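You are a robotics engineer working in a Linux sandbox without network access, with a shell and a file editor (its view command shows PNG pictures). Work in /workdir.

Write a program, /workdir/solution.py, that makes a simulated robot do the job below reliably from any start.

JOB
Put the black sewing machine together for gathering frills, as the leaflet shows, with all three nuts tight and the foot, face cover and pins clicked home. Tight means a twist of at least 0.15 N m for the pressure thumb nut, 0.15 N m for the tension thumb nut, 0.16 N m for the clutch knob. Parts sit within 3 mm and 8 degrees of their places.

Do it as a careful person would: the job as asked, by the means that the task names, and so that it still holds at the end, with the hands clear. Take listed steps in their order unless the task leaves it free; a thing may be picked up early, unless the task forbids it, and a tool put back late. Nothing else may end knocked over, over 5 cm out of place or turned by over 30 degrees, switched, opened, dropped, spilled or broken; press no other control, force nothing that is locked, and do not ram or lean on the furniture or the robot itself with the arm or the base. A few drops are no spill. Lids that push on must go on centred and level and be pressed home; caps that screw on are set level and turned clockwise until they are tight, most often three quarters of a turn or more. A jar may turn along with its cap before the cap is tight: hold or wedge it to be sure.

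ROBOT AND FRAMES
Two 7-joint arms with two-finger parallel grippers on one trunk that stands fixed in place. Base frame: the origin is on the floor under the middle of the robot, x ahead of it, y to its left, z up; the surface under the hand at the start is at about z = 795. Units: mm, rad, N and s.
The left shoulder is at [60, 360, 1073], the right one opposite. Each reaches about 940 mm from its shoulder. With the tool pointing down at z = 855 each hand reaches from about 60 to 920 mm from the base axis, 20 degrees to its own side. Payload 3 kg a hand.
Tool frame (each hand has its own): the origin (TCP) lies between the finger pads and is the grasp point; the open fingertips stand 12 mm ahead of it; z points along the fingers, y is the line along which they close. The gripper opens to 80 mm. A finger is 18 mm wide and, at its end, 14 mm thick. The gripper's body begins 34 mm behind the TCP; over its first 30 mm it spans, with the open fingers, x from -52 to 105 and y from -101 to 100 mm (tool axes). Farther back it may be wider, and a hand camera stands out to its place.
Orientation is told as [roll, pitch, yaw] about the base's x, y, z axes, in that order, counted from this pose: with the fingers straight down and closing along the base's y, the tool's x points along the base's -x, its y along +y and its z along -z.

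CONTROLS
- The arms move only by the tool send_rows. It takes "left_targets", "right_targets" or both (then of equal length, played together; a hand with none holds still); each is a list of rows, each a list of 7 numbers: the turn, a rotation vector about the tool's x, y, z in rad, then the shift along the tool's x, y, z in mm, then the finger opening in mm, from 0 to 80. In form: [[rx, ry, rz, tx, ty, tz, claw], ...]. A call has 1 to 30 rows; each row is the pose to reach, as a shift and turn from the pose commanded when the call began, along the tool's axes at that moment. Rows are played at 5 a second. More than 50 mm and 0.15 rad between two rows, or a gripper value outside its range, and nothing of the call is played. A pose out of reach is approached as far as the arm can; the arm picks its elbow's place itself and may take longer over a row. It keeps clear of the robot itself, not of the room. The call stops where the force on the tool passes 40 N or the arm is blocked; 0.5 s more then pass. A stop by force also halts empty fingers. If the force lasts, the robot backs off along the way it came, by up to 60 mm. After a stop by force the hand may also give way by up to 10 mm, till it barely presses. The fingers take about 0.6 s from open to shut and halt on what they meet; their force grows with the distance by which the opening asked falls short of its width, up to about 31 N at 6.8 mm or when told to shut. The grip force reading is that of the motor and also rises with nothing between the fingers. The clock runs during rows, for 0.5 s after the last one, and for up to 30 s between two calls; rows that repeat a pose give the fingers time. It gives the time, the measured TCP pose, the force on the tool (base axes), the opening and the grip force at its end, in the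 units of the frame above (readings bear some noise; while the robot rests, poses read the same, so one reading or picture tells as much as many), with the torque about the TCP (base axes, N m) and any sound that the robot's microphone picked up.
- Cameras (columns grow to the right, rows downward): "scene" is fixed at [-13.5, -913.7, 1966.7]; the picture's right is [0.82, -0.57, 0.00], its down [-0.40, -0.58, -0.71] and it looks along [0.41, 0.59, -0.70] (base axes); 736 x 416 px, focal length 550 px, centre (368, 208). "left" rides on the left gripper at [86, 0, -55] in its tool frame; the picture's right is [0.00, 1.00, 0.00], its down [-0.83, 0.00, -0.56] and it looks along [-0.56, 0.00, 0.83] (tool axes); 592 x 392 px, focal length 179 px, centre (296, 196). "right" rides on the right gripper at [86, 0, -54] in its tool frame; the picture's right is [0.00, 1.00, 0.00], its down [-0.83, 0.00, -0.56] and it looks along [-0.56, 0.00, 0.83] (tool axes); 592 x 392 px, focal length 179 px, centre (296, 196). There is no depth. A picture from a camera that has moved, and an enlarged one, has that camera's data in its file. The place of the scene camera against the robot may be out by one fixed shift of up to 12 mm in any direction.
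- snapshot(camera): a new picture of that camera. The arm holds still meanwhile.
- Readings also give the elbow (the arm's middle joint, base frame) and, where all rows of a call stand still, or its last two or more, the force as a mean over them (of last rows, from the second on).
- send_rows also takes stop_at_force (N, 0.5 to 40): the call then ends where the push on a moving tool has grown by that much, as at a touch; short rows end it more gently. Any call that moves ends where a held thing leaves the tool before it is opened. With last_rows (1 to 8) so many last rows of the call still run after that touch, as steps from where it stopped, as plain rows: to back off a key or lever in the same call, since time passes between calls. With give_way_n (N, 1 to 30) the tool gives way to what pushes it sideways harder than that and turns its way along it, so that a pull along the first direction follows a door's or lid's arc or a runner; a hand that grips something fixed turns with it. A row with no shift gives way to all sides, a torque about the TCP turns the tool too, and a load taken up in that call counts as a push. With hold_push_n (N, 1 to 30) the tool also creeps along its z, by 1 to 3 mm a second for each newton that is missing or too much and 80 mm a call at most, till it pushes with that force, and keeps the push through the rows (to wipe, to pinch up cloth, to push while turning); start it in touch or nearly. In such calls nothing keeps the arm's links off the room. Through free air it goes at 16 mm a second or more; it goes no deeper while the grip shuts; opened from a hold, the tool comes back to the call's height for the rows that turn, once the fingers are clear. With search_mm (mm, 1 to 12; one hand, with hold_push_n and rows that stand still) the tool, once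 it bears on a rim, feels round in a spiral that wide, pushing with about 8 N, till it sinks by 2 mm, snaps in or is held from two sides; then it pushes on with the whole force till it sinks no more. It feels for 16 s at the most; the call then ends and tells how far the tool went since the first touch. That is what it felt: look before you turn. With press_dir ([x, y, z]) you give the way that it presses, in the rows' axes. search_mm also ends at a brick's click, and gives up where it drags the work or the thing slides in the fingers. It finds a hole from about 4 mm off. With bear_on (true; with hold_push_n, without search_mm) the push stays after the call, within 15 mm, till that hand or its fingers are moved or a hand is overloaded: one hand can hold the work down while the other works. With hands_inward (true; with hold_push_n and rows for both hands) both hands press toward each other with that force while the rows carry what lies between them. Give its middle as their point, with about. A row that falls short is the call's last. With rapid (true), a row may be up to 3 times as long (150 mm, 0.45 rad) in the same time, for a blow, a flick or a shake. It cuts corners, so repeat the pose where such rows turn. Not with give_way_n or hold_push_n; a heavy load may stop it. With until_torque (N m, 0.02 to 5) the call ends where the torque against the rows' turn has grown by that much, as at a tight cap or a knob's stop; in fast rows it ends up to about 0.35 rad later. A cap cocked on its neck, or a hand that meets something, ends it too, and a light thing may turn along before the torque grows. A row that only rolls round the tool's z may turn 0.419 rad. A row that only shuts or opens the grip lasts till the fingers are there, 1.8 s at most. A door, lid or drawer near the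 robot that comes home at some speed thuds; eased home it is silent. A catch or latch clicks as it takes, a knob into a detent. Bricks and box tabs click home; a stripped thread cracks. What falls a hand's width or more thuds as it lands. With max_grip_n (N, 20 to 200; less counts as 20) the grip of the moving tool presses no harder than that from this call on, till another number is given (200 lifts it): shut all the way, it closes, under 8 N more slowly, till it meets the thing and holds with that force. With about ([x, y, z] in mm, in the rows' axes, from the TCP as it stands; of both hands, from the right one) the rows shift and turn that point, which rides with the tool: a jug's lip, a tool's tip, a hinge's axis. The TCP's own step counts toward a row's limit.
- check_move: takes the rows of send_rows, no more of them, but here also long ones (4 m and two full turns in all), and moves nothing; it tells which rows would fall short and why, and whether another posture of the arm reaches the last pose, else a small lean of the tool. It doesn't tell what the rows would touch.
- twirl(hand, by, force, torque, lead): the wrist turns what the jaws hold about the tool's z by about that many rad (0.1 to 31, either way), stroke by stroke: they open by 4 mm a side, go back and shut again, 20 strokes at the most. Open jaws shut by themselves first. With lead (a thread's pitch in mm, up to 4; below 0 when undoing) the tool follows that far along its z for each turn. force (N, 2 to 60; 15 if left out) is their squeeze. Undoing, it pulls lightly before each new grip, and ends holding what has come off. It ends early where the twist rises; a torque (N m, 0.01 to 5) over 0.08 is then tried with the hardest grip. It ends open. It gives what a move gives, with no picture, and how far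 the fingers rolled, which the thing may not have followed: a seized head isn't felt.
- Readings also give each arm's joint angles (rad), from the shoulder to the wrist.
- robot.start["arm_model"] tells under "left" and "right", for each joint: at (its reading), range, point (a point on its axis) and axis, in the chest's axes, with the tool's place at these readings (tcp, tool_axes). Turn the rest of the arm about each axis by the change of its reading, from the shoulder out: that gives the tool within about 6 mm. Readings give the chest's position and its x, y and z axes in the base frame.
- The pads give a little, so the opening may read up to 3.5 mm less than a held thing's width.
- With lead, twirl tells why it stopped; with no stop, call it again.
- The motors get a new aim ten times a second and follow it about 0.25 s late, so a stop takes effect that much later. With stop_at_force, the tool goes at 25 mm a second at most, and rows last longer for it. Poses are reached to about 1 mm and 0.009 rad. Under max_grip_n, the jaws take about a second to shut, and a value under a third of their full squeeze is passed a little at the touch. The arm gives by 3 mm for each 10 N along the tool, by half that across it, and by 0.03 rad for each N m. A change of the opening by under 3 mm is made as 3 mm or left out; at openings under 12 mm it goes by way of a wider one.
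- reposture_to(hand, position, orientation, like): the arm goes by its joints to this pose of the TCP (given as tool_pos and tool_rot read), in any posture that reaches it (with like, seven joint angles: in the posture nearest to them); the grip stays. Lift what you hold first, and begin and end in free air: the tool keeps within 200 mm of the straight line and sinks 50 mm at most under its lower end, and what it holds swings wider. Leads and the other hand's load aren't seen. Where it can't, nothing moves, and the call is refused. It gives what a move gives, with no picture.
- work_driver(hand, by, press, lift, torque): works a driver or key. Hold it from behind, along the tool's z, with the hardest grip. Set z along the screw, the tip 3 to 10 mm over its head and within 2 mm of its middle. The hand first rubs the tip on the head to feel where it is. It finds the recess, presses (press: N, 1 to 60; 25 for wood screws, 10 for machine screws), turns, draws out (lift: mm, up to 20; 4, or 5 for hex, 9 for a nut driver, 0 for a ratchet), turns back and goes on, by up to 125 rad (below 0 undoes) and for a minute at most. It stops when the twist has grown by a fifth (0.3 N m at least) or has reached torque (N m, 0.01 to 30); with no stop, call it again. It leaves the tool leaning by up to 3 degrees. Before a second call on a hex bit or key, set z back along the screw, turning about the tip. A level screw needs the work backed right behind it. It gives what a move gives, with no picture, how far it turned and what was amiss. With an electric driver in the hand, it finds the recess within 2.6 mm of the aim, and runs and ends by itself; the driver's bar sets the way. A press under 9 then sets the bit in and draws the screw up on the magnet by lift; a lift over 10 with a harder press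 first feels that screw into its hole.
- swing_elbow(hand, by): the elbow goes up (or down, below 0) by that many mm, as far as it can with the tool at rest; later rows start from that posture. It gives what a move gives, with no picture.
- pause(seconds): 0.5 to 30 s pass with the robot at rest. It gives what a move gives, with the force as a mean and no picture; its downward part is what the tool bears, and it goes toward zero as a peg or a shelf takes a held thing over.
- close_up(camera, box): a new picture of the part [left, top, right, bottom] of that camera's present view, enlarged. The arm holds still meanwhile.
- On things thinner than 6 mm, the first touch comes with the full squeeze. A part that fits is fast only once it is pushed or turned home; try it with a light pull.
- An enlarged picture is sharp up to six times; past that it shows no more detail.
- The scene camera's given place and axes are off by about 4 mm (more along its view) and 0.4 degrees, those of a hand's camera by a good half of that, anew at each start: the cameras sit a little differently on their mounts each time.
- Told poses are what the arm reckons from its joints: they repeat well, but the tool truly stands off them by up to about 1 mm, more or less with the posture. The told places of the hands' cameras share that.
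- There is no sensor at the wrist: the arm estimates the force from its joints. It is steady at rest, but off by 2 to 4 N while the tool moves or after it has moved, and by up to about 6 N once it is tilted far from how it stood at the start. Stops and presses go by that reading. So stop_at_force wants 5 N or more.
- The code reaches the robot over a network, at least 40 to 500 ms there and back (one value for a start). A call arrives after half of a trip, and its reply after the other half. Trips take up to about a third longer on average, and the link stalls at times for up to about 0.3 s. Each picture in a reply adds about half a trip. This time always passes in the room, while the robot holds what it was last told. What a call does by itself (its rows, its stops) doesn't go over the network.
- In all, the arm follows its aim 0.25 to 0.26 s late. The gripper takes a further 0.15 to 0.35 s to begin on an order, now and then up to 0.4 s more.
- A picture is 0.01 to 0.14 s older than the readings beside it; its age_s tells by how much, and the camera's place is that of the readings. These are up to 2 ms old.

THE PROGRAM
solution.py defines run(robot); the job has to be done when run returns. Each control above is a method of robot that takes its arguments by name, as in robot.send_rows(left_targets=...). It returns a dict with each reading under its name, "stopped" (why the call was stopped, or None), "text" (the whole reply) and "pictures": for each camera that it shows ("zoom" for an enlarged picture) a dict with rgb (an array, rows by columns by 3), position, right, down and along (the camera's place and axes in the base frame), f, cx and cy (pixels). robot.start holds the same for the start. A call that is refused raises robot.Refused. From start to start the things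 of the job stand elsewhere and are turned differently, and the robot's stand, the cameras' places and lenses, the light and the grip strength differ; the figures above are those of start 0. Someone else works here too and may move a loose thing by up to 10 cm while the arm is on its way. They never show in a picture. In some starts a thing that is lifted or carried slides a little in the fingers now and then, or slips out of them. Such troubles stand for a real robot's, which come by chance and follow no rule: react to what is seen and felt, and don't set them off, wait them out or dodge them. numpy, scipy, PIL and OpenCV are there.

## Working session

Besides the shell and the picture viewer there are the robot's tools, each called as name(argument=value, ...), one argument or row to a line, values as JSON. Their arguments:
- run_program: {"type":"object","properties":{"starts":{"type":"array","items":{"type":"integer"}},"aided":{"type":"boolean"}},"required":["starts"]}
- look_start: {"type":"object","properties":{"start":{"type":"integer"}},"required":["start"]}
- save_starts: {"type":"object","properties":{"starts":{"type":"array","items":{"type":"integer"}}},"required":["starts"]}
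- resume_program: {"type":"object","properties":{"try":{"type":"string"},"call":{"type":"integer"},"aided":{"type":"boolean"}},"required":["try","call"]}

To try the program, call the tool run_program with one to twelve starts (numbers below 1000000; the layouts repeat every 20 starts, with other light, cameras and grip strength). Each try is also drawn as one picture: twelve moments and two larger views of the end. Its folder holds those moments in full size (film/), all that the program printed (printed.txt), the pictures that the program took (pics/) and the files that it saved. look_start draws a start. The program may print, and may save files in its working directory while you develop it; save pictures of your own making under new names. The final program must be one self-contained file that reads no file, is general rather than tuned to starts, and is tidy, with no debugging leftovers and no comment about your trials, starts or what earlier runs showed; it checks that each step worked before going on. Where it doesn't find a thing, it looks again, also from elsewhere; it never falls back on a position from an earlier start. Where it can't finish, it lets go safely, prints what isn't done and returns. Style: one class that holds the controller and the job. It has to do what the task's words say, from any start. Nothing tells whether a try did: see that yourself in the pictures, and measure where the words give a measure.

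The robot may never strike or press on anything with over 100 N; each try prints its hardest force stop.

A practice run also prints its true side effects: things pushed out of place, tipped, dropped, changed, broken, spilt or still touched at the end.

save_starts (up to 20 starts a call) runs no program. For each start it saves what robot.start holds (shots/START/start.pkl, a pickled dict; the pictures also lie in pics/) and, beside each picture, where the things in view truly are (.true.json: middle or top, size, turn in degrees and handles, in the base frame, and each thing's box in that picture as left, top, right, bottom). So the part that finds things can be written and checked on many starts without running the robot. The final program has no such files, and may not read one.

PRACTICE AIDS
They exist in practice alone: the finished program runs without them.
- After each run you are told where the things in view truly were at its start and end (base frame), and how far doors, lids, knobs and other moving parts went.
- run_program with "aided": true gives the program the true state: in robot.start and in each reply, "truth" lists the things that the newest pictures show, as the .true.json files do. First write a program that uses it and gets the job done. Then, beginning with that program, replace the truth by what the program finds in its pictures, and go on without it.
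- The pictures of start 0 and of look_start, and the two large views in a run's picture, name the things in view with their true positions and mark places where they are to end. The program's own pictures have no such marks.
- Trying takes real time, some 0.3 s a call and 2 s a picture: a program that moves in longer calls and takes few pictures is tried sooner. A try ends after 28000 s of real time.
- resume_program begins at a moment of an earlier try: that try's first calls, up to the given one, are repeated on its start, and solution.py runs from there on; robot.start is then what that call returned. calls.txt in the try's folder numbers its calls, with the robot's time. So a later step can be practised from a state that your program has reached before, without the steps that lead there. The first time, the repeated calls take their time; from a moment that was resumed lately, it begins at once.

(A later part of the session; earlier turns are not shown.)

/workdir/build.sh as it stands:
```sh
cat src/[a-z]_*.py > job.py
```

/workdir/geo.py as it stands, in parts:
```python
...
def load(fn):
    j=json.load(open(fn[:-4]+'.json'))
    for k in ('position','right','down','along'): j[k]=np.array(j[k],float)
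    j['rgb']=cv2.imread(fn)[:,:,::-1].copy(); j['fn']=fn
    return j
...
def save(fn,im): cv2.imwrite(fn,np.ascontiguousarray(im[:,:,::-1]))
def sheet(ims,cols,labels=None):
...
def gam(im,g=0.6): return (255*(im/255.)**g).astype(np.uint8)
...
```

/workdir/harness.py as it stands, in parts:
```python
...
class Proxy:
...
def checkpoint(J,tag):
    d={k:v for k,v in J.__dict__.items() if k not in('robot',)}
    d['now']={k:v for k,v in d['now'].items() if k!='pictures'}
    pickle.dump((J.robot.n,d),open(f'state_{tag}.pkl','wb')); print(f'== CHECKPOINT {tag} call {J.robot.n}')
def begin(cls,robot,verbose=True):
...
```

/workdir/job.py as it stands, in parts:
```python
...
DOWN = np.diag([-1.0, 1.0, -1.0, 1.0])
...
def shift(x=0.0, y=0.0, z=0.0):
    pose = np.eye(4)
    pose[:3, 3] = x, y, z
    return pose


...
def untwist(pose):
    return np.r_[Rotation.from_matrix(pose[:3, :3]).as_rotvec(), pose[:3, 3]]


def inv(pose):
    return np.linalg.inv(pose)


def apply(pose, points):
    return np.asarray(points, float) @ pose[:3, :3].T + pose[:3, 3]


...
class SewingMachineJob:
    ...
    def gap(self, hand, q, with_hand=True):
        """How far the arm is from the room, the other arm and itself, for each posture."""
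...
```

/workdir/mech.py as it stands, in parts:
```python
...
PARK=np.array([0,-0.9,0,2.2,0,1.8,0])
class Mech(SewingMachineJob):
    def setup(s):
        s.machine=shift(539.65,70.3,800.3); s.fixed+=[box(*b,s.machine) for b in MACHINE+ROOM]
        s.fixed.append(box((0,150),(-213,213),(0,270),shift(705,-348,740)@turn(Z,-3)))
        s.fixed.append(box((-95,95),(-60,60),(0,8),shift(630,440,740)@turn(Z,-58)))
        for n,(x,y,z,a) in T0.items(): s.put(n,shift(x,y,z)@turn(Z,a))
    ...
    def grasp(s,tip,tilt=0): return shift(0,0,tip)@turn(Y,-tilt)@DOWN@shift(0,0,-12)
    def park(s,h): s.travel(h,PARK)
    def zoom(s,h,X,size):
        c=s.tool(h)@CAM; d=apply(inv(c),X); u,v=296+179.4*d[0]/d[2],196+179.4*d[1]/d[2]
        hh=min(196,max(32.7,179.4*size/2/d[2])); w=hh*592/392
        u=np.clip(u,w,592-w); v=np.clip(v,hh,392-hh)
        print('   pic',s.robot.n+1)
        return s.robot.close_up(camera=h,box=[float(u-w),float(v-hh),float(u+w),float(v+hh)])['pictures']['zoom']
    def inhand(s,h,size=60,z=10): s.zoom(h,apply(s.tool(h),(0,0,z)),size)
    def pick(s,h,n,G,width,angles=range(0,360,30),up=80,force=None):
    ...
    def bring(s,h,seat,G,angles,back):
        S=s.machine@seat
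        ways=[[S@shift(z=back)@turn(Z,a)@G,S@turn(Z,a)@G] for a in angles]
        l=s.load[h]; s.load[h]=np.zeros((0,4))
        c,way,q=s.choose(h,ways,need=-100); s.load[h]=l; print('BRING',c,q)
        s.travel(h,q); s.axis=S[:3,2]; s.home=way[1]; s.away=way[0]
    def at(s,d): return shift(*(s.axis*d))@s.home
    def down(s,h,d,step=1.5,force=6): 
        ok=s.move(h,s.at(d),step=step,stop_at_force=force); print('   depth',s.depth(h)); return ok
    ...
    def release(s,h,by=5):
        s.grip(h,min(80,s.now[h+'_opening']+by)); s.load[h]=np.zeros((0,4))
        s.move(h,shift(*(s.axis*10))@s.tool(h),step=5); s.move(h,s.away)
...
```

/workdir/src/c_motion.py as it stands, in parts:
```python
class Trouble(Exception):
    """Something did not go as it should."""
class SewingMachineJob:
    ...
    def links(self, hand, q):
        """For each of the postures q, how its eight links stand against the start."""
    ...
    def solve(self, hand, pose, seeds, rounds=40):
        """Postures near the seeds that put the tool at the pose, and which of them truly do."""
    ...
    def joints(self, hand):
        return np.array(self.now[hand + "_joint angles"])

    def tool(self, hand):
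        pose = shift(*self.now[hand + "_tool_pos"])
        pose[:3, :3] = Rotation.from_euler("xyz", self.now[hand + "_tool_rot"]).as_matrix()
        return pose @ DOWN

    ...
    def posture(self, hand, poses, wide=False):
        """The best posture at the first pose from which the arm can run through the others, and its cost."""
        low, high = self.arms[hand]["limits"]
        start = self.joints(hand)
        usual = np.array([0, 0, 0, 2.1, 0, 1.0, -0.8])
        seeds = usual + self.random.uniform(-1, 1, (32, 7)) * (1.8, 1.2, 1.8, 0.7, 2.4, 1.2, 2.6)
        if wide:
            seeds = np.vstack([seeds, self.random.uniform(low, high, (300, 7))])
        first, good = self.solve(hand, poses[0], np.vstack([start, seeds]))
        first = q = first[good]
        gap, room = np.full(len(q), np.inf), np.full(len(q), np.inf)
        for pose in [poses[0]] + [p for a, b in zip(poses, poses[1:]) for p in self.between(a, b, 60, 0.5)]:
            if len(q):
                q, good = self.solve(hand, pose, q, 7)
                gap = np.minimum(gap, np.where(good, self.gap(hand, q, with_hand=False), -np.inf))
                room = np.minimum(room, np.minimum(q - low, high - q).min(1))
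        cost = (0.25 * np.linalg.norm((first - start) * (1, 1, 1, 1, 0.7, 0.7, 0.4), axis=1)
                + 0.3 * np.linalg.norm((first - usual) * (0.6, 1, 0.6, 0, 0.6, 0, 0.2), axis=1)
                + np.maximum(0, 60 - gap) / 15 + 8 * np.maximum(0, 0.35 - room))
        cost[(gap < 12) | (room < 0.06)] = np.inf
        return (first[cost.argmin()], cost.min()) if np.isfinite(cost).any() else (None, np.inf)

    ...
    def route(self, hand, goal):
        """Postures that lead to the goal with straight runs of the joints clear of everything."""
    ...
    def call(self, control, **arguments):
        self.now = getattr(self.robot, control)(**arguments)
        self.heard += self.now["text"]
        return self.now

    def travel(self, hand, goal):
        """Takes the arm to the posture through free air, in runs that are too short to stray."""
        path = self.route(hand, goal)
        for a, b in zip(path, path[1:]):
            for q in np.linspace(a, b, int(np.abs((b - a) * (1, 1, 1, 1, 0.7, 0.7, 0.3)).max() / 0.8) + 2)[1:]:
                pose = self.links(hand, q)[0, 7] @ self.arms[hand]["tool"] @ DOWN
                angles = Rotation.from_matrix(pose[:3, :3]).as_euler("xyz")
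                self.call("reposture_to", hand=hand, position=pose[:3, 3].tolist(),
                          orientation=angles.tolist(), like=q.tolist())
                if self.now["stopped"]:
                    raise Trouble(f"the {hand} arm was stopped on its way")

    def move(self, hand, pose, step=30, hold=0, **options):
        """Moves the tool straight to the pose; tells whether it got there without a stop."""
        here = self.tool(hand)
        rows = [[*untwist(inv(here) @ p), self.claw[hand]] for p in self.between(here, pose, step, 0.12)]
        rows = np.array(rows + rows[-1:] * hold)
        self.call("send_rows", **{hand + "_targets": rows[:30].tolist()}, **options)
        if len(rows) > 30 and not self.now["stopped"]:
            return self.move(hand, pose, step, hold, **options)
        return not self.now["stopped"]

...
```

View /workdir/runs/007_start0/film.png

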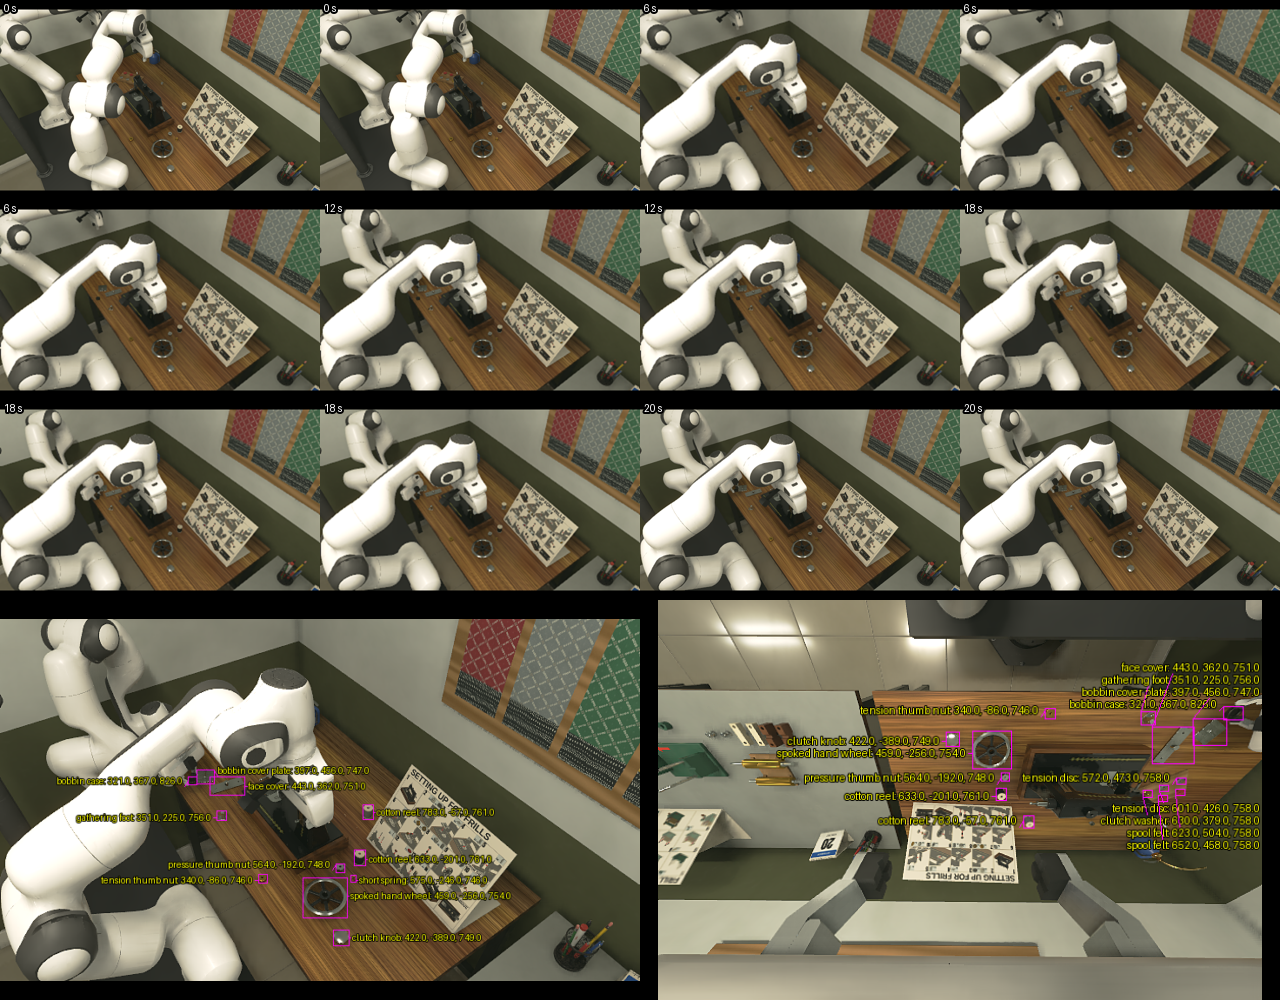

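```bash
cd /workdir && python - <<'E'
from mech import *
import pickle
class F: pass
r=F(); r.start=pickle.load(open('shots/0/start.pkl','rb')); J=Mech(r); J.setup()
J.now['right_joint angles']=PARK
h='left'; J.now['left_joint angles']=[-1.3, 0.22, 0.72, 2.78, -2.37, -0.3, 0.75]; del J.things['case']
p=J.route(h,np.array([-0.36,0.28,0.59,2.24,0.19,0.87,-2.27]))
for a,b in zip(p,p[1:]):
  for q in np.linspace(a, b, int(np.abs((b - a) * (1, 1, 1, 1, 0.7, 0.7, 0.3)).max() / 0.8) + 2):
    T=J.links(h,q)[0,7]@J.arms[h]['tool']; print(q,T[:3,3],T[:3,2],J.gap(h,q))
E
```

```text
[-1.3   0.22  0.72  2.78 -2.37 -0.3   0.75] [318.96 369.82 838.69] [ 0.17 -0.3  -0.94] [67.91]
[-0.99  0.24  0.68  2.6  -1.52  0.09 -0.26] [498.72 398.38 849.43] [ 0.34  0.06 -0.94] [58.76]
[-0.67  0.26  0.63  2.42 -0.66  0.48 -1.26] [564.48 367.78 868.23] [ 0.11  0.14 -0.98] [85.18]
[-0.36  0.28  0.59  2.24  0.19  0.87 -2.27] [541.05 208.64 896.27] [-0.25 -0.25 -0.94] [2.02]
```

```bash
cd /workdir && cat > solution.py <<'E'
import sys; sys.path.insert(0,'/workdir')
from mech import *
def run(robot):
    class F: pass
    r=F(); r.start=pickle.load(open('/workdir/shots/0/start.pkl','rb')); J=Mech(r); J.setup()
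    J.robot=Proxy(robot,11,2); J.robot.job=J; J.now=robot.start; h='left'; J.claw[h]=0
    print(robot.start.keys())
    a=J.joints(h); b=np.array([-0.36,0.28,0.59,2.24,0.19,0.87,-2.27])
    def rp(q,like=True):
        pose=J.links(h,q)[0,7]@J.arms[h]['tool']@DOWN
        kw=dict(like=q.tolist()) if like else {}
        print('try',q,pose[:3,3]); t=time.time()
        try: J.call('reposture_to',hand=h,position=pose[:3,3].tolist(),orientation=Rotation.from_matrix(pose[:3,:3]).as_euler('xyz').tolist(),**kw); print(time.time()-t); return True
        except robot.Refused: print(time.time()-t); return False
    for k in (1,.8,.66,.5,.4,1/3,.3,.25,.2,.1,.05):
        if rp(a+(b-a)*k): break
    for i in range(3):
        rp(a); 
        for k in ((.5,),(.4,.3),(.2,.1))[i]: rp(a+(b-a)*k)
E
```

```text
(no output)
```

resume_program(
  try="007_start0",
  call=11,
)

```text
start 0: the program ran to its end; ended at 31 s after 17 calls; force stops 0; side effects: sm case is still touched; picture: runs/008_start0/film.png
truly, at the start (base frame, mm): bobbin case middle [321.0, 368.0, 745.0], turned 137.0 degrees; wound bobbin middle [806.0, 244.0, 746.0], turned -155.0 degrees; bobbin cover plate middle [397.0, 456.0, 747.0], turned 64.0 degrees; tension disc middle [572.0, 473.0, 758.0], turned -58.0 degrees; tension disc middle [601.0, 426.0, 758.0], turned -58.0 degrees; short spring middle [575.0, -246.0, 746.0], turned 179.0 degrees; spoked hand wheel middle [459.0, -256.0, 754.0], turned -177.0 degrees; clutch washer middle [630.0, 379.0, 758.0], turned -58.0 degrees; spool felt middle [623.0, 504.0, 758.0], turned -58.0 degrees; cotton reel middle [633.0, -201.0, 761.0], turned -52.0 degrees; spool felt middle [652.0, 458.0, 758.0], turned -58.0 degrees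; cotton reel middle [783.0, -57.0, 761.0], turned 154.0 degrees; gathering foot middle [351.0, 225.0, 756.0], turned -128.0 degrees; face cover middle [443.0, 362.0, 751.0], turned -9.0 degrees; pressure thumb nut middle [564.0, -192.0, 748.0], turned 31.0 degrees; tension thumb nut middle [340.0, -86.0, 746.0], turned -176.0 degrees
truly, at the end (base frame, mm): bobbin case middle [386.0, 378.0, 825.0], turned 133.0 degrees; bobbin cover plate middle [397.0, 456.0, 747.0], turned 64.0 degrees; tension disc middle [572.0, 473.0, 758.0], turned -58.0 degrees; tension disc middle [601.0, 426.0, 758.0], turned -58.0 degrees; short spring middle [575.0, -246.0, 746.0], turned 179.0 degrees; spoked hand wheel middle [459.0, -256.0, 754.0], turned -177.0 degrees; clutch washer middle [630.0, 379.0, 758.0], turned -58.0 degrees; spool felt middle [623.0, 504.0, 758.0], turned -58.0 degrees; cotton reel middle [633.0, -201.0, 761.0], turned -52.0 degrees; spool felt middle [652.0, 458.0, 758.0], turned -58.0 degrees; cotton reel middle [783.0, -57.0, 761.0], turned 154.0 degrees; gathering foot middle [351.0, 225.0, 756.0], turned -128.0 degrees; face cover middle [443.0, 362.0, 751.0], turned -9.0 degrees; pressure thumb nut middle [564.0, -192.0, 748.0], turned 31.0 degrees; tension thumb nut middle [340.0, -86.0, 746.0], turned -176.0 degrees; clutch knob middle [422.0, -389.0, 749.0], turned -22.0 degrees
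.25  0.67  2.56 -1.35  0.17 -0.46] [520.81 401.86 853.29]
   REFUSED reposture_to it found no way there; nothing moved
0.6490983963012695
try [-0.99  0.24  0.67  2.6  -1.52  0.09 -0.26] [498.37 400.17 848.69]
   REFUSED reposture_to it found no way there; nothing moved
0.7196152210235596
try [-1.02  0.24  0.68  2.62 -1.6   0.05 -0.16] [485.32 398.35 846.42]
   REFUSED reposture_to it found no way there; nothing moved
0.5961737632751465
try [-1.07  0.24  0.68  2.64 -1.73 -0.01 -0.01] [463.48 394.68 843.2 ]
   REFUSED reposture_to it found no way there; nothing moved
0.6585874557495117
try [-1.11  0.23  0.69  2.67 -1.86 -0.06  0.15] [439.02 390.22 840.42]
  #12 23.5 repost l p=[-100.8, 319.1, 40.1] F=[0.3, -0.2, -0.4] M=[0.06, 0.08, -0.06] o=29.6/30.7 dq=0.02  q=[-1.12, 0.24, 0.7, 2.67, -1.87, -0.06, 0.16]
2.8694660663604736
try [-1.3   0.22  0.72  2.78 -2.37 -0.3   0.75] [318.81 371.43 837.98]
  #13 25.4 repost l p=[-221.0, 301.0, 37.5] F=[1.9, 0.4, -0.2] M=[0.02, 0.3, -0.05] o=29.6/30.9 dq=0.01  q=[-1.32, 0.23, 0.72, 2.78, -2.37, -0.3, 0.75]
3.9200456142425537
try [-0.83  0.25  0.65  2.51 -1.09  0.29 -0.76] [545.42 398.01 859.65]
   REFUSED reposture_to it found no way there; nothing moved
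0.7616674900054932
try [-1.3   0.22  0.72  2.78 -2.37 -0.3   0.75] [318.81 371.43 837.98]
  #14 26.6 repost l p=[-220.6, 301.2, 37.5] F=[2.2, 0.3, -0.3] M=[0.03, 0.32, -0.05] o=29.6/31.0 dq=0.01  q=[-1.32, 0.23, 0.73, 2.78, -2.37, -0.3, 0.75]
1.4062345027923584
try [-0.93  0.25  0.67  2.56 -1.35  0.17 -0.46] [520.81 401.86 853.29]
   REFUSED reposture_to it found no way there; nothing moved
0.653839111328125
try [-1.02  0.24  0.68  2.62 -1.6   0.05 -0.16] [485.32 398.35 846.42]
   REFUSED reposture_to it found no way there; nothing moved
0.677753210067749
try [-1.3   0.22  0.72  2.78 -2.37 -0.3   0.75] [318.81 371.43 837.98]
  #15 28.2 repost l p=[-220.6, 301.2, 37.5] F=[2.2, 0.3, -0.2] M=[0.03, 0.32, -0.06] o=29.6/31.1 dq=0.01  q=[-1.32, 0.23, 0.73, 2.78, -2.37, -0.3, 0.75]
1.4128992557525635
try [-1.11  0.23  0.69  2.67 -1.86 -0.06  0.15] [439.02 390.22 840.42]
  #16 30.0 repost l p=[-100.1, 320.2, 40.0] F=[0.5, -0.6, -0.6] M=[-0.15, 0.04, 0.01] o=29.6/31.2 dq=0.03  q=[-1.1, 0.24, 0.68, 2.66, -1.89, -0.07, 0.17]
2.836987018585205
try [-1.21  0.23  0.7   2.73 -2.12 -0.18  0.45] [382.88 380.34 837.05]
  #17 31.3 repost l p=[-156.2, 310.1, 36.6] F=[1.0, -1.5, 0.9] M=[0.07, -0.01, 0.06] o=29.6/30.8 dq=0.20  q=[-1.23, 0.22, 0.7, 2.77, -1.93, -0.18, 0.24]
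2.9136459827423096
```

```bash
cd /workdir && cat $(ls -d runs/* | tail -1)/printed.txt
```

```text
dict_keys(['stopped', 'text', 'time', 'left_tool_pos', 'left_tool_rot', 'left_ft_force', 'left_moment', 'left_opening', 'left_gripper_force', 'left_joint angles', 'left_elbow', 'right_tool_pos', 'right_tool_rot', 'right_ft_force', 'right_moment', 'right_opening', 'right_gripper_force', 'right_joint angles', 'right_elbow', "left joints allow a turn about the tool's z of", 'chest position', 'chest axes', 'pictures', 'arm_model'])
try [-0.36  0.28  0.59  2.24  0.19  0.87 -2.27] [541.05 208.64 896.27]
   REFUSED reposture_to it found no way there; nothing moved
0.5243821144104004
try [-0.55  0.27  0.62  2.35 -0.32  0.64 -1.67] [562.95 320.94 874.25]
   REFUSED reposture_to it found no way there; nothing moved
0.8537046909332275
try [-0.68  0.26  0.63  2.42 -0.68  0.47 -1.24] [564.03 370.6  867.49]
   REFUSED reposture_to it found no way there; nothing moved
0.7283756732940674
try [-0.83  0.25  0.65  2.51 -1.09  0.29 -0.76] [545.42 398.01 859.65]
   REFUSED reposture_to it found no way there; nothing moved
0.7298054695129395
try [-0.93  0.25  0.67  2.56 -1.35  0.17 -0.46] [520.81 401.86 853.29]
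   REFUSED reposture_to it found no way there; nothing moved
0.6490983963012695
try [-0.99  0.24  0.67  2.6  -1.52  0.09 -0.26] [498.37 400.17 848.69]
   REFUSED reposture_to it found no way there; nothing moved
0.7196152210235596
try [-1.02  0.24  0.68  2.62 -1.6   0.05 -0.16] [485.32 398.35 846.42]
   REFUSED reposture_to it found no way there; nothing moved
0.5961737632751465
try [-1.07  0.24  0.68  2.64 -1.73 -0.01 -0.01] [463.48 394.68 843.2 ]
   REFUSED reposture_to it found no way there; nothing moved
0.6585874557495117
try [-1.11  0.23  0.69  2.67 -1.86 -0.06  0.15] [439.02 390.22 840.42]
  #12 23.5 repost l p=[-100.8, 319.1, 40.1] F=[0.3, -0.2, -0.4] M=[0.06, 0.08, -0.06] o=29.6/30.7 dq=0.02  q=[-1.12, 0.24, 0.7, 2.67, -1.87, -0.06, 0.16]
2.8694660663604736
try [-1.3   0.22  0.72  2.78 -2.37 -0.3   0.75] [318.81 371.43 837.98]
  #13 25.4 repost l p=[-221.0, 301.0, 37.5] F=[1.9, 0.4, -0.2] M=[0.02, 0.3, -0.05] o=29.6/30.9 dq=0.01  q=[-1.32, 0.23, 0.72, 2.78, -2.37, -0.3, 0.75]
3.9200456142425537
try [-0.83  0.25  0.65  2.51 -1.09  0.29 -0.76] [545.42 398.01 859.65]
   REFUSED reposture_to it found no way there; nothing moved
0.7616674900054932
try [-1.3   0.22  0.72  2.78 -2.37 -0.3   0.75] [318.81 371.43 837.98]
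  #14 26.6 repost l p=[-220.6, 301.2, 37.5] F=[2.2, 0.3, -0.3] M=[0.03, 0.32, -0.05] o=29.6/31.0 dq=0.01  q=[-1.32, 0.23, 0.73, 2.78, -2.37, -0.3, 0.75]
1.4062345027923584
try [-0.93  0.25  0.67  2.56 -1.35  0.17 -0.46] [520.81 401.86 853.29]
   REFUSED reposture_to it found no way there; nothing moved
0.653839111328125
try [-1.02  0.24  0.68  2.62 -1.6   0.05 -0.16] [485.32 398.35 846.42]
   REFUSED reposture_to it found no way there; nothing moved
0.677753210067749
try [-1.3   0.22  0.72  2.78 -2.37 -0.3   0.75] [318.81 371.43 837.98]
  #15 28.2 repost l p=[-220.6, 301.2, 37.5] F=[2.2, 0.3, -0.2] M=[0.03, 0.32, -0.06] o=29.6/31.1 dq=0.01  q=[-1.32, 0.23, 0.73, 2.78, -2.37, -0.3, 0.75]
1.4128992557525635
try [-1.11  0.23  0.69  2.67 -1.86 -0.06  0.15] [439.02 390.22 840.42]
  #16 30.0 repost l p=[-100.1, 320.2, 40.0] F=[0.5, -0.6, -0.6] M=[-0.15, 0.04, 0.01] o=29.6/31.2 dq=0.03  q=[-1.1, 0.24, 0.68, 2.66, -1.89, -0.07, 0.17]
2.836987018585205
try [-1.21  0.23  0.7   2.73 -2.12 -0.18  0.45] [382.88 380.34 837.05]
  #17 31.3 repost l p=[-156.2, 310.1, 36.6] F=[1.0, -1.5, 0.9] M=[0.07, -0.01, 0.06] o=29.6/30.8 dq=0.20  q=[-1.23, 0.22, 0.7, 2.77, -1.93, -0.18, 0.24]
2.9136459827423096
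```

```bash
cd /workdir && cat > solution.py <<'E'
import sys; sys.path.insert(0,'/workdir')
from mech import *
def run(robot):
    class F: pass
    r=F(); r.start=pickle.load(open('/workdir/shots/0/start.pkl','rb')); J=Mech(r); J.setup()
    J.robot=Proxy(robot,11,0); J.robot.job=J; J.now=robot.start; h='left'; J.claw[h]=0
    a=J.joints(h); b=np.array([-0.36,0.28,0.59,2.24,0.19,0.87,-2.27])
    fk=lambda q:J.links(h,q)[0,7]@J.arms[h]['tool']
    def rp(q,like=True,tag=''):
        pose=fk(q)@DOWN
        kw=dict(like=q.tolist()) if like else {}
        try: J.call('reposture_to',hand=h,position=pose[:3,3].tolist(),orientation=Rotation.from_matrix(pose[:3,:3]).as_euler('xyz').tolist(),**kw); ok=True
        except robot.Refused: ok=False
        print(tag,'OK ' if ok else 'NO ',q,pose[:3,3].round(),(J.joints(h)-q) if ok else '',J.now['stopped']); return ok
    def up(q,z): return J.solve(h,shift(z=z)@fk(q),q,15)[0][0]
    for k in (.33,.66,1):
        for z in (20,50,100,200,300):
            if rp(up(a+(b-a)*k,z),tag=f'{k} {z}'): rp(a,tag='   back'); break
    for d in [(100,0,0),(150,0,0),(200,0,0),(150,100,0),(100,-60,0)]:
        if rp(J.solve(h,shift(*d)@fk(a),a,15)[0][0],tag=str(d)): rp(a,tag='   back')
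    rp(a+(b-a)*.33,False,'nolike')
    rp(a,tag='back'); J.move(h,shift(z=200)@fk(a)); a=J.joints(h)
    for k in (.33,.66,1):
        rp(a+(up(b,200)-a)*k,tag='high')
    for z in (100,50,20,0): rp(up(b,z),tag=f'down {z}')
E
```

```text
(no output)
```

resume_program(
  try="007_start0",
  call=11,
)

```text
start 0: the program ran to its end; ended at 54 s after 35 calls; force stops 0; side effects: sm case is still touched; picture: runs/009_start0/film.png
truly, at the start (base frame, mm): bobbin case middle [321.0, 368.0, 745.0], turned 137.0 degrees; wound bobbin middle [806.0, 244.0, 746.0], turned -155.0 degrees; bobbin cover plate middle [397.0, 456.0, 747.0], turned 64.0 degrees; tension disc middle [572.0, 473.0, 758.0], turned -58.0 degrees; tension disc middle [601.0, 426.0, 758.0], turned -58.0 degrees; short spring middle [575.0, -246.0, 746.0], turned 179.0 degrees; spoked hand wheel middle [459.0, -256.0, 754.0], turned -177.0 degrees; clutch washer middle [630.0, 379.0, 758.0], turned -58.0 degrees; spool felt middle [623.0, 504.0, 758.0], turned -58.0 degrees; cotton reel middle [633.0, -201.0, 761.0], turned -52.0 degrees; spool felt middle [652.0, 458.0, 758.0], turned -58.0 degrees; cotton reel middle [783.0, -57.0, 761.0], turned 154.0 degrees; gathering foot middle [351.0, 225.0, 756.0], turned -128.0 degrees; face cover middle [443.0, 362.0, 751.0], turned -9.0 degrees; pressure thumb nut middle [564.0, -192.0, 748.0], turned 31.0 degrees; tension thumb nut middle [340.0, -86.0, 746.0], turned -176.0 degrees
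truly, at the end (base frame, mm): bobbin case middle [321.0, 365.0, 928.0], turned 138.0 degrees; wound bobbin middle [806.0, 244.0, 746.0], turned -155.0 degrees; bobbin cover plate middle [397.0, 456.0, 747.0], turned 64.0 degrees; tension disc middle [572.0, 473.0, 758.0], turned -58.0 degrees; tension disc middle [601.0, 426.0, 758.0], turned -58.0 degrees; short spring middle [575.0, -246.0, 746.0], turned 179.0 degrees; spoked hand wheel middle [459.0, -256.0, 754.0], turned -177.0 degrees; clutch washer middle [630.0, 379.0, 758.0], turned -58.0 degrees; spool felt middle [623.0, 504.0, 758.0], turned -58.0 degrees; cotton reel middle [633.0, -201.0, 761.0], turned -52.0 degrees; spool felt middle [652.0, 458.0, 758.0], turned -58.0 degrees; cotton reel middle [783.0, -57.0, 761.0], turned 154.0 degrees; gathering foot middle [351.0, 225.0, 756.0], turned -128.0 degrees; face cover middle [443.0, 362.0, 751.0], turned -9.0 degrees; pressure thumb nut middle [564.0, -192.0, 748.0], turned 31.0 degrees; tension thumb nut middle [340.0, -86.0, 746.0], turned -176.0 degrees
209. 1196.]  None
(100, 0, 0) OK  [-0.68  0.35  0.31  2.43 -2.48 -0.4   1.09] [419. 371. 838.] [-0.06  0.01  0.07 -0.   -0.04  0.01  0.04] None
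   back OK  [-1.3   0.22  0.72  2.78 -2.37 -0.3   0.75] [319. 371. 838.] [-0.03  0.01  0.03 -0.01 -0.03  0.01  0.03] None
(150, 0, 0) OK  [-0.48  0.43  0.17  2.25 -2.51 -0.47  1.2 ] [469. 371. 838.] [ 0.01 -0.   -0.02  0.    0.01 -0.   -0.01] None
   back OK  [-1.3   0.22  0.72  2.78 -2.37 -0.3   0.75] [319. 371. 838.] [-0.03  0.01  0.02 -0.   -0.01  0.01  0.01] None
(200, 0, 0) OK  [-0.33  0.52  0.06  2.06 -2.53 -0.55  1.29] [519. 371. 838.] [ 0.05 -0.   -0.06  0.01  0.05 -0.01 -0.05] None
   back OK  [-1.3   0.22  0.72  2.78 -2.37 -0.3   0.75] [319. 371. 838.] [-0.02  0.    0.02  0.   -0.    0.01  0.01] None
(150, 100, 0) OK  [-0.6   0.5   0.08  2.12 -2.56 -0.58  1.06] [472. 475. 835.] [-0.05  0.01  0.06 -0.01 -0.06  0.01  0.06] None
   back OK  [-1.3   0.22  0.72  2.78 -2.37 -0.3   0.75] [319. 371. 838.] [-0.02  0.01  0.04 -0.01 -0.05  0.01  0.07] None
(100, -60, 0) OK  [-0.6   0.33  0.39  2.47 -2.44 -0.33  1.2 ] [419. 311. 838.] [ 0.02 -0.01 -0.03  0.01  0.05  0.   -0.06] None
   back OK  [-1.3   0.22  0.72  2.78 -2.37 -0.3   0.75] [319. 371. 838.] [ 0.01  0.   -0.02  0.    0.01 -0.   -0.01] None
   REFUSED reposture_to it found no way there; nothing moved
nolike NO  [-0.99  0.24  0.67  2.6  -1.53  0.09 -0.25] [497. 400. 848.]  None
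back OK  [-1.3   0.22  0.72  2.78 -2.37 -0.3   0.75] [319. 371. 838.] [ 0.01  0.   -0.02  0.    0.01 -0.01 -0.01] None
   REFUSED reposture_to it found no way there; nothing moved
high NO  [ 0.15 -0.19 -0.33  2.47 -1.81  0.07  0.26] [ 580.  380. 1056.]  None
   REFUSED reposture_to it found no way there; nothing moved
high NO  [-0.18 -0.12  0.18  2.25 -0.76  0.71 -0.99] [ 628.  407. 1104.]  None
   REFUSED reposture_to it found no way there; nothing moved
high NO  [-0.51 -0.04  0.7   2.02  0.33  1.37 -2.28] [ 541.  209. 1096.]  None
   REFUSED reposture_to it found no way there; nothing moved
down 100 NO  [-0.42  0.08  0.64  2.17  0.28  1.12 -2.29] [541. 209. 996.]  None
   REFUSED reposture_to it found no way there; nothing moved
down 50 NO  [-0.39  0.17  0.62  2.21  0.24  0.99 -2.28] [541. 209. 946.]  None
   REFUSED reposture_to it found no way there; nothing moved
down 20 NO  [-0.37  0.24  0.6   2.23  0.21  0.92 -2.28] [541. 209. 916.]  None
   REFUSED reposture_to it found no way there; nothing moved
down 0 NO  [-0.36  0.28  0.59  2.24  0.19  0.87 -2.27] [541. 209. 896.]  None
```

```bash
cd /workdir && cat $(ls -d runs/* | tail -1)/printed.txt
```

```text
   REFUSED reposture_to it found no way there; nothing moved
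0.33 20 NO  [-1.05  0.15  0.75  2.67 -1.24  0.05 -0.49] [497. 400. 868.]  None
   REFUSED reposture_to it found no way there; nothing moved
0.33 50 NO  [-0.82 -0.05  0.74  2.81 -0.01  0.02 -1.47] [497. 400. 898.]  None
   REFUSED reposture_to it found no way there; nothing moved
0.33 100 NO  [-0.29 -0.21  0.22  2.8   0.05  0.2  -1.51] [497. 400. 948.]  None
   REFUSED reposture_to it found no way there; nothing moved
0.33 200 NO  [-0.21 -0.45  0.13  2.71  0.05  0.53 -1.52] [ 497.  400. 1048.]  None
   REFUSED reposture_to it found no way there; nothing moved
0.33 300 NO  [-0.18 -0.57  0.09  2.53  0.03  0.83 -1.52] [ 497.  400. 1148.]  None
   REFUSED reposture_to it found no way there; nothing moved
0.66 20 NO  [-0.72  0.2   0.68  2.43 -0.59  0.5  -1.32] [564. 371. 887.]  None
   REFUSED reposture_to it found no way there; nothing moved
0.66 50 NO  [-0.77  0.11  0.76  2.44 -0.44  0.54 -1.43] [564. 371. 917.]  None
   REFUSED reposture_to it found no way there; nothing moved
0.66 100 NO  [-0.86 -0.04  0.87  2.43 -0.2   0.64 -1.62] [564. 371. 967.]  None
   REFUSED reposture_to it found no way there; nothing moved
0.66 200 NO  [-0.95 -0.3   0.92  2.32  0.13  0.9  -1.88] [ 564.  371. 1067.]  None
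   REFUSED reposture_to it found no way there; nothing moved
0.66 300 NO  [-0.91 -0.39  0.82  2.13  0.16  1.16 -1.94] [ 564.  371. 1167.]  None
   REFUSED reposture_to it found no way there; nothing moved
1 20 NO  [-0.37  0.24  0.6   2.23  0.21  0.92 -2.28] [541. 209. 916.]  None
   REFUSED reposture_to it found no way there; nothing moved
1 50 NO  [-0.39  0.17  0.62  2.21  0.24  0.99 -2.28] [541. 209. 946.]  None
   REFUSED reposture_to it found no way there; nothing moved
1 100 NO  [-0.42  0.08  0.64  2.17  0.28  1.12 -2.29] [541. 209. 996.]  None
   REFUSED reposture_to it found no way there; nothing moved
1 200 NO  [-0.51 -0.04  0.7   2.02  0.33  1.37 -2.28] [ 541.  209. 1096.]  None
   REFUSED reposture_to it found no way there; nothing moved
1 300 NO  [-0.52 -0.08  0.68  1.8   0.33  1.62 -2.23] [ 541.  209. 1196.]  None
(100, 0, 0) OK  [-0.68  0.35  0.31  2.43 -2.48 -0.4   1.09] [419. 371. 838.] [-0.06  0.01  0.07 -0.   -0.04  0.01  0.04] None
   back OK  [-1.3   0.22  0.72  2.78 -2.37 -0.3   0.75] [319. 371. 838.] [-0.03  0.01  0.03 -0.01 -0.03  0.01  0.03] None
(150, 0, 0) OK  [-0.48  0.43  0.17  2.25 -2.51 -0.47  1.2 ] [469. 371. 838.] [ 0.01 -0.   -0.02  0.    0.01 -0.   -0.01] None
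   back OK  [-1.3   0.22  0.72  2.78 -2.37 -0.3   0.75] [319. 371. 838.] [-0.03  0.01  0.02 -0.   -0.01  0.01  0.01] None
(200, 0, 0) OK  [-0.33  0.52  0.06  2.06 -2.53 -0.55  1.29] [519. 371. 838.] [ 0.05 -0.   -0.06  0.01  0.05 -0.01 -0.05] None
   back OK  [-1.3   0.22  0.72  2.78 -2.37 -0.3   0.75] [319. 371. 838.] [-0.02  0.    0.02  0.   -0.    0.01  0.01] None
(150, 100, 0) OK  [-0.6   0.5   0.08  2.12 -2.56 -0.58  1.06] [472. 475. 835.] [-0.05  0.01  0.06 -0.01 -0.06  0.01  0.06] None
   back OK  [-1.3   0.22  0.72  2.78 -2.37 -0.3   0.75] [319. 371. 838.] [-0.02  0.01  0.04 -0.01 -0.05  0.01  0.07] None
(100, -60, 0) OK  [-0.6   0.33  0.39  2.47 -2.44 -0.33  1.2 ] [419. 311. 838.] [ 0.02 -0.01 -0.03  0.01  0.05  0.   -0.06] None
   back OK  [-1.3   0.22  0.72  2.78 -2.37 -0.3   0.75] [319. 371. 838.] [ 0.01  0.   -0.02  0.    0.01 -0.   -0.01] None
   REFUSED reposture_to it found no way there; nothing moved
nolike NO  [-0.99  0.24  0.67  2.6  -1.53  0.09 -0.25] [497. 400. 848.]  None
back OK  [-1.3   0.22  0.72  2.78 -2.37 -0.3   0.75] [319. 371. 838.] [ 0.01  0.   -0.02  0.    0.01 -0.01 -0.01] None
   REFUSED reposture_to it found no way there; nothing moved
high NO  [ 0.15 -0.19 -0.33  2.47 -1.81  0.07  0.26] [ 580.  380. 1056.]  None
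   REFUSED reposture_to it found no way there; nothing moved
high NO  [-0.18 -0.12  0.18  2.25 -0.76  0.71 -0.99] [ 628.  407. 1104.]  None
   REFUSED reposture_to it found no way there; nothing moved
high NO  [-0.51 -0.04  0.7   2.02  0.33  1.37 -2.28] [ 541.  209. 1096.]  None
   REFUSED reposture_to it found no way there; nothing moved
down 100 NO  [-0.42  0.08  0.64  2.17  0.28  1.12 -2.29] [541. 209. 996.]  None
   REFUSED reposture_to it found no way there; nothing moved
down 50 NO  [-0.39  0.17  0.62  2.21  0.24  0.99 -2.28] [541. 209. 946.]  None
   REFUSED reposture_to it found no way there; nothing moved
down 20 NO  [-0.37  0.24  0.6   2.23  0.21  0.92 -2.28] [541. 209. 916.]  None
   REFUSED reposture_to it found no way there; nothing moved
down 0 NO  [-0.36  0.28  0.59  2.24  0.19  0.87 -2.27] [541. 209. 896.]  None
```

```bash
cd /workdir && python - <<'E'
from mech import *
import pickle
class F: pass
r=F(); r.start=pickle.load(open('shots/0/start.pkl','rb')); J=Mech(r); J.setup()
h='left'; a=np.array([-1.3, 0.22, 0.72, 2.78, -2.37, -0.3, 0.75]); b=np.array([-0.36,0.28,0.59,2.24,0.19,0.87,-2.27])
fk=lambda q:J.links(h,q)[0,7]@J.arms[h]['tool']
A=fk(a); u=A[:3,:3].T@Z
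for k in (.1,.2,.25,.3,.33,.5,.66,.8,1):
    T=fk(a+(b-a)*k); print(k,'held tilt',np.degrees(np.arccos((T[:3,:3]@u)[2])).round(1),'z change',np.degrees(np.arccos(T[:3,2]@A[:3,2])).round(1),'rot',np.degrees(np.linalg.norm(untwist(inv(A)@T)[:3])).round(1))
E
```

```text
0.1 held tilt 10.6 z change 8.5 rot 11.6
0.2 held tilt 19.6 z change 15.7 rot 21.8
0.25 held tilt 23.3 z change 18.7 rot 26.3
0.3 held tilt 26.5 z change 21.3 rot 30.3
0.33 held tilt 28.1 z change 22.6 rot 32.6
0.5 held tilt 33.0 z change 26.9 rot 42.9
0.66 held tilt 30.1 z change 26.0 rot 50.3
0.8 held tilt 21.5 z change 23.1 rot 57.9
1 held tilt 0.3 z change 24.5 rot 75.0
```

```bash
cd /workdir && python - <<'E'
s=open('/workdir/src/c_motion.py').read()
old=s[s.index("    def travel(self"):s.index("    def move(self")]
new='''    def plain(self, hand, a, b):
        """Whether reposture_to will run the joints straight from a to b."""
        tools = self.links(hand, np.linspace(a, b, 9))[:, 7] @ self.arms[hand]["tool"]
        places = tools[:, :3, 3]
        upright = (tools[:, :3, :3] @ tools[0, 2, :3])[:, 2].min() > np.cos(np.radians(16))
        return (np.linalg.norm(places - np.linspace(places[0], places[-1], 9), axis=1).max() < 120
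                and places[:, 2].min() > places[[0, -1], 2].min() - 30 and np.abs(b - a)[:6].max() < 1.6
                and (upright or not len(self.load[hand])))

    def travel(self, hand, goal):
        """Takes the arm to the posture through free air, in runs that are too short to stray."""
        path = self.route(hand, goal)
        for a, b in zip(path, path[1:]):
            while np.abs(b - a).max() > 1e-6:
                a = next(q for k in 0.85 ** np.arange(40) if self.plain(hand, a, q := a + (b - a) * k))
                pose = self.links(hand, a)[0, 7] @ self.arms[hand]["tool"]
                angles = Rotation.from_matrix((pose @ DOWN)[:3, :3]).as_euler("xyz")
                try:
                    self.call("reposture_to", hand=hand, position=pose[:3, 3].tolist(),
                              orientation=angles.tolist(), like=a.tolist())
                except self.robot.Refused:
                    self.move(hand, pose)
                if self.now["stopped"]:
                    raise Trouble(f"the {hand} arm was stopped on its way")

'''
s=s.replace(old,new)
s=s.replace('''                + np.maximum(0, 60 - gap) / 15 + 8 * np.maximum(0, 0.35 - room))''','''                + np.maximum(0, 60 - gap) / 15 + 8 * np.maximum(0, 0.3 - room) + 1.5 * (first[:, 5] < 0.15))''')
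s=s.replace("(0.6, 1, 0.6, 0, 0.6, 0, 0.2)","(0.8, 1, 0.8, 0, 0.8, 0, 0.2)")
open('/workdir/src/c_motion.py','w').write(s)
s=open('/workdir/harness.py').read()
s=s.replace("''not in''","")
open('/workdir/harness.py','w').write(s)
s=open('/workdir/mech.py').read()
s=s.replace('''    def inhand(''','''    def move(s,h,pose,*a,**k):
        ok=super().move(h,pose,*a,**k); e=untwist(inv(pose)@s.tool(h)); print('      err',(e[:3]*1000).round(0),e[3:].round(1)); return ok
    def inhand(''')
open('/workdir/mech.py','w').write(s)
E
sh build.sh
cat > solution.py <<'E'
import sys; sys.path.insert(0,'/workdir')
from mech import *
def run(robot):
    J=begin(Mech,robot,1); J.setup(); h='left'
    J.park('right')
    G=J.grasp(7,20); J.pick(h,'case',G,30.5); J.bring(h,shift(0,138,-22),G,[-135],100)
    J.move(h,J.at(30)); J.move(h,J.at(30)); J.zoom(h,apply(J.machine,(0,138,-10)),100); J.down(h,-3); J.release(h); J.zoom(h,apply(J.machine,(0,138,-15)),70)
    checkpoint(J,'case')
    G=J.grasp(8,15); J.pick(h,'bobbin',G,20); J.bring(h,shift(0,138,-20),G,[-100],100)
    J.move(h,J.at(30)); J.move(h,J.at(30)); J.down(h,-3); J.release(h); J.zoom(h,apply(J.machine,(0,138,-15)),70)
    checkpoint(J,'bobbin')
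    G=J.grasp(7.5,15); J.pick(h,'plate',G,7,angles=(0,180)); J.bring(h,shift(0,138,-3),G,[-90],100)
    J.move(h,J.at(12)); J.move(h,J.at(12)); J.zoom(h,apply(J.machine,(0,138,0)),100); J.down(h,-3); J.release(h); J.zoom(h,apply(J.machine,(0,138,0)),100)
    checkpoint(J,'plate')
E
cat > last.sh <<'E'
d=$(ls -d /workdir/runs/* | tail -1); echo $d; cat $d/printed.txt; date
E
cat > pics.py <<'E'
import sys,glob
from geo import *
d=sys.argv[1] if len(sys.argv)>1 and not sys.argv[1].isdigit() and sys.argv[1]!='-' else sorted(glob.glob('/workdir/runs/*'))[-1]
if not d.startswith('/'): d=glob.glob('/workdir/runs/'+d+'*')[0]
ks=[int(a) for a in sys.argv[1:] if a.isdigit()]
fs=[f for f in sorted(glob.glob(d+'/pics/*.png')) if not f.split('/')[-1].startswith('000')]
print([f.split('/')[-1][:-4] for f in fs])
if ks: fs=[f for f in fs if int(f.split('/')[-1].split('_')[0]) in ks]
fs=fs[-12:]
save('/workdir/v/a.png',sheet([gam(load(f)['rgb'],0.75) for f in fs],3,[f.split('/')[-1][:-4] for f in fs]))
E
```

```text
(no output)
```

run_program(
  starts=[0],
)

```text
start 0: the program ran to its end; ended at 92 s after 56 calls; force stops 0; side effects: none; picture: runs/010_start0/film.png
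truly, at the start (base frame, mm): bobbin case middle [321.0, 368.0, 745.0], turned 137.0 degrees; wound bobbin middle [806.0, 244.0, 746.0], turned -155.0 degrees; bobbin cover plate middle [397.0, 456.0, 747.0], turned 64.0 degrees; tension disc middle [572.0, 473.0, 758.0], turned -58.0 degrees; tension disc middle [601.0, 426.0, 758.0], turned -58.0 degrees; short spring middle [575.0, -246.0, 746.0], turned 179.0 degrees; spoked hand wheel middle [459.0, -256.0, 754.0], turned -177.0 degrees; clutch washer middle [630.0, 379.0, 758.0], turned -58.0 degrees; spool felt middle [623.0, 504.0, 758.0], turned -58.0 degrees; cotton reel middle [633.0, -201.0, 761.0], turned -52.0 degrees; spool felt middle [652.0, 458.0, 758.0], turned -58.0 degrees; cotton reel middle [783.0, -57.0, 761.0], turned 154.0 degrees; gathering foot middle [351.0, 225.0, 756.0], turned -128.0 degrees; face cover middle [443.0, 362.0, 751.0], turned -9.0 degrees; pressure thumb nut middle [564.0, -192.0, 748.0], turned 31.0 degrees; tension thumb nut middle [340.0, -86.0, 746.0], turned -176.0 degrees
truly, at the end (base frame, mm): bobbin case middle [540.0, 208.0, 783.0], turned 153.0 degrees; bobbin cover plate middle [540.0, 209.0, 803.0], turned 90.0 degrees; tension disc middle [572.0, 473.0, 758.0], turned -58.0 degrees; tension disc middle [601.0, 426.0, 758.0], turned -58.0 degrees; short spring middle [575.0, -246.0, 746.0], turned 179.0 degrees; spoked hand wheel middle [459.0, -256.0, 754.0], turned -177.0 degrees; clutch washer middle [630.0, 379.0, 758.0], turned -58.0 degrees; spool felt middle [623.0, 504.0, 758.0], turned -58.0 degrees; cotton reel middle [633.0, -201.0, 761.0], turned -52.0 degrees; spool felt middle [652.0, 458.0, 758.0], turned -58.0 degrees; cotton reel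 middle [783.0, -57.0, 761.0], turned 154.0 degrees; gathering foot middle [351.0, 225.0, 756.0], turned -128.0 degrees; face cover middle [443.0, 362.0, 751.0], turned -9.0 degrees; pressure thumb nut middle [564.0, -192.0, 748.0], turned 31.0 degrees; tension thumb nut middle [340.0, -86.0, 746.0], turned -176.0 degrees; clutch knob middle [422.0, -389.0, 749.0], turned -22.0 degrees
.03] o=23.2/0.0  
  #37 65.8 send_r l p=[1.0, 141.0, 12.6] F=[1.6, -0.6, -0.6] M=[0.04, 0.32, -0.06] o=23.2/0.0  
      err [-1.  0. -2.] [ 0.1 -0.2  0.3]
  #38 67.2 send_r l p=[0.8, 141.2, 99.8] F=[0.9, 0.1, -0.8] M=[-0.18, 0.09, -0.13] o=23.2/0.0  
      err [-2. -2. -0.] [ 0.1  0.2 -0.2]
   pic 39
== CHECKPOINT bobbin call 39
PICK plate 2.619188132216298 [-0.33  0.03  0.    2.74  0.34  0.59 -2.65]
  #40 69.3 send_r l p=[0.9, 141.1, 99.6] F=[0.9, 0.2, -0.5] M=[-0.16, 0.07, -0.12] o=20.1/0.0  
  #41 71.5 repost l p=[-141.6, 388.3, 38.0] F=[0.5, 0.1, 0.4] M=[0.04, 0.09, 0.01] o=20.1/0.1 dq=0.01  
  #42 72.9 send_r l p=[-141.4, 388.7, -28.9] F=[0.3, -0.1, -0.1] M=[-0.05, 0.08, 0.02] o=20.1/0.1  
      err [ 2. -2.  1.] [ 0.  -0.2 -0.3]
  #43 74.5 send_r l p=[-140.8, 388.4, -41.0] F=[0.3, -0.3, 0.0] M=[0.08, -0.02, 0.11] o=20.1/0.1 {'stop_at_force': 8} 
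      err [ 0. -2.  1.] [ 0.1  0.4 -0.2]
  #44 76.1 send_r l p=[-141.0, 388.4, -41.0] F=[0.3, -0.1, -0.1] M=[0.06, -0.04, 0.12] o=7.2/30.7  
  #45 77.2 send_r l p=[-141.3, 388.5, -31.6] F=[0.8, -0.1, -1.9] M=[0.12, 0.03, 0.05] o=7.2/30.7  
      err [ 2. -2. -1.] [ 0.1 -0.1  0.4]
  #46 78.6 send_r l p=[-141.6, 388.3, 38.7] F=[0.3, 0.1, -0.8] M=[0.05, 0.2, -0.13] o=7.2/31.5  
      err [-0.  2. -1.] [-0.3 -0.2  0.2]
   pic 47
BRING 3.6754598686061284 [-0.03  0.1   0.29  2.42  0.41  0.6  -1.65]
  #48 81.5 repost l p=[-0.0, 140.6, 115.5] F=[-0.3, 0.5, 0.0] M=[-0.04, 0.01, -0.23] o=7.2/30.8 dq=0.04  
  #49 82.9 send_r l p=[0.1, 141.0, 28.2] F=[0.7, -0.3, -0.7] M=[-0.07, 0.12, 0.08] o=7.2/30.9  
      err [-1.  2. -4.] [-0.1  0.1 -0.1]
  #50 83.9 send_r l p=[-0.0, 141.2, 28.4] F=[0.6, -0.1, -1.1] M=[-0.1, 0.13, 0.08] o=7.2/30.7  
      err [ 1.  2. -4.] [ 0.  -0.  -0.3]
   pic 51
  #52 87.3 send_r l p=[0.5, 141.2, 17.6] F=[0.5, -0.3, -1.2] M=[-0.06, 0.1, 0.0] o=7.2/31.1 {'stop_at_force': 6} 
      >> stopped in row 11 (left hand): the force on the tool changed by as much as was asked; the commanded pose now lies on the row's line, as far along as the tool got
      err [ 1. -3.  5.] [-1.1  0.5 -4.4]
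   depth 1.51
  #53 88.8 send_r l p=[0.5, 141.2, 17.7] F=[0.6, -0.4, -0.6] M=[-0.05, 0.11, 0.0] o=12.2/0.0  
  #54 90.0 send_r l p=[-0.0, 141.4, 28.0] F=[0.3, 0.1, -0.2] M=[-0.17, -0.05, -0.14] o=12.2/0.0  
      err [0. 0. 0.] [ 0.1 -0.5 -0.3]
  #55 91.4 send_r l p=[-0.0, 141.8, 115.8] F=[1.0, 0.5, -0.8] M=[-0.11, 0.07, -0.21] o=12.2/0.1  
      err [-4. -1. -5.] [ 0.7 -0.   0.1]
   pic 56
== CHECKPOINT plate call 56
```

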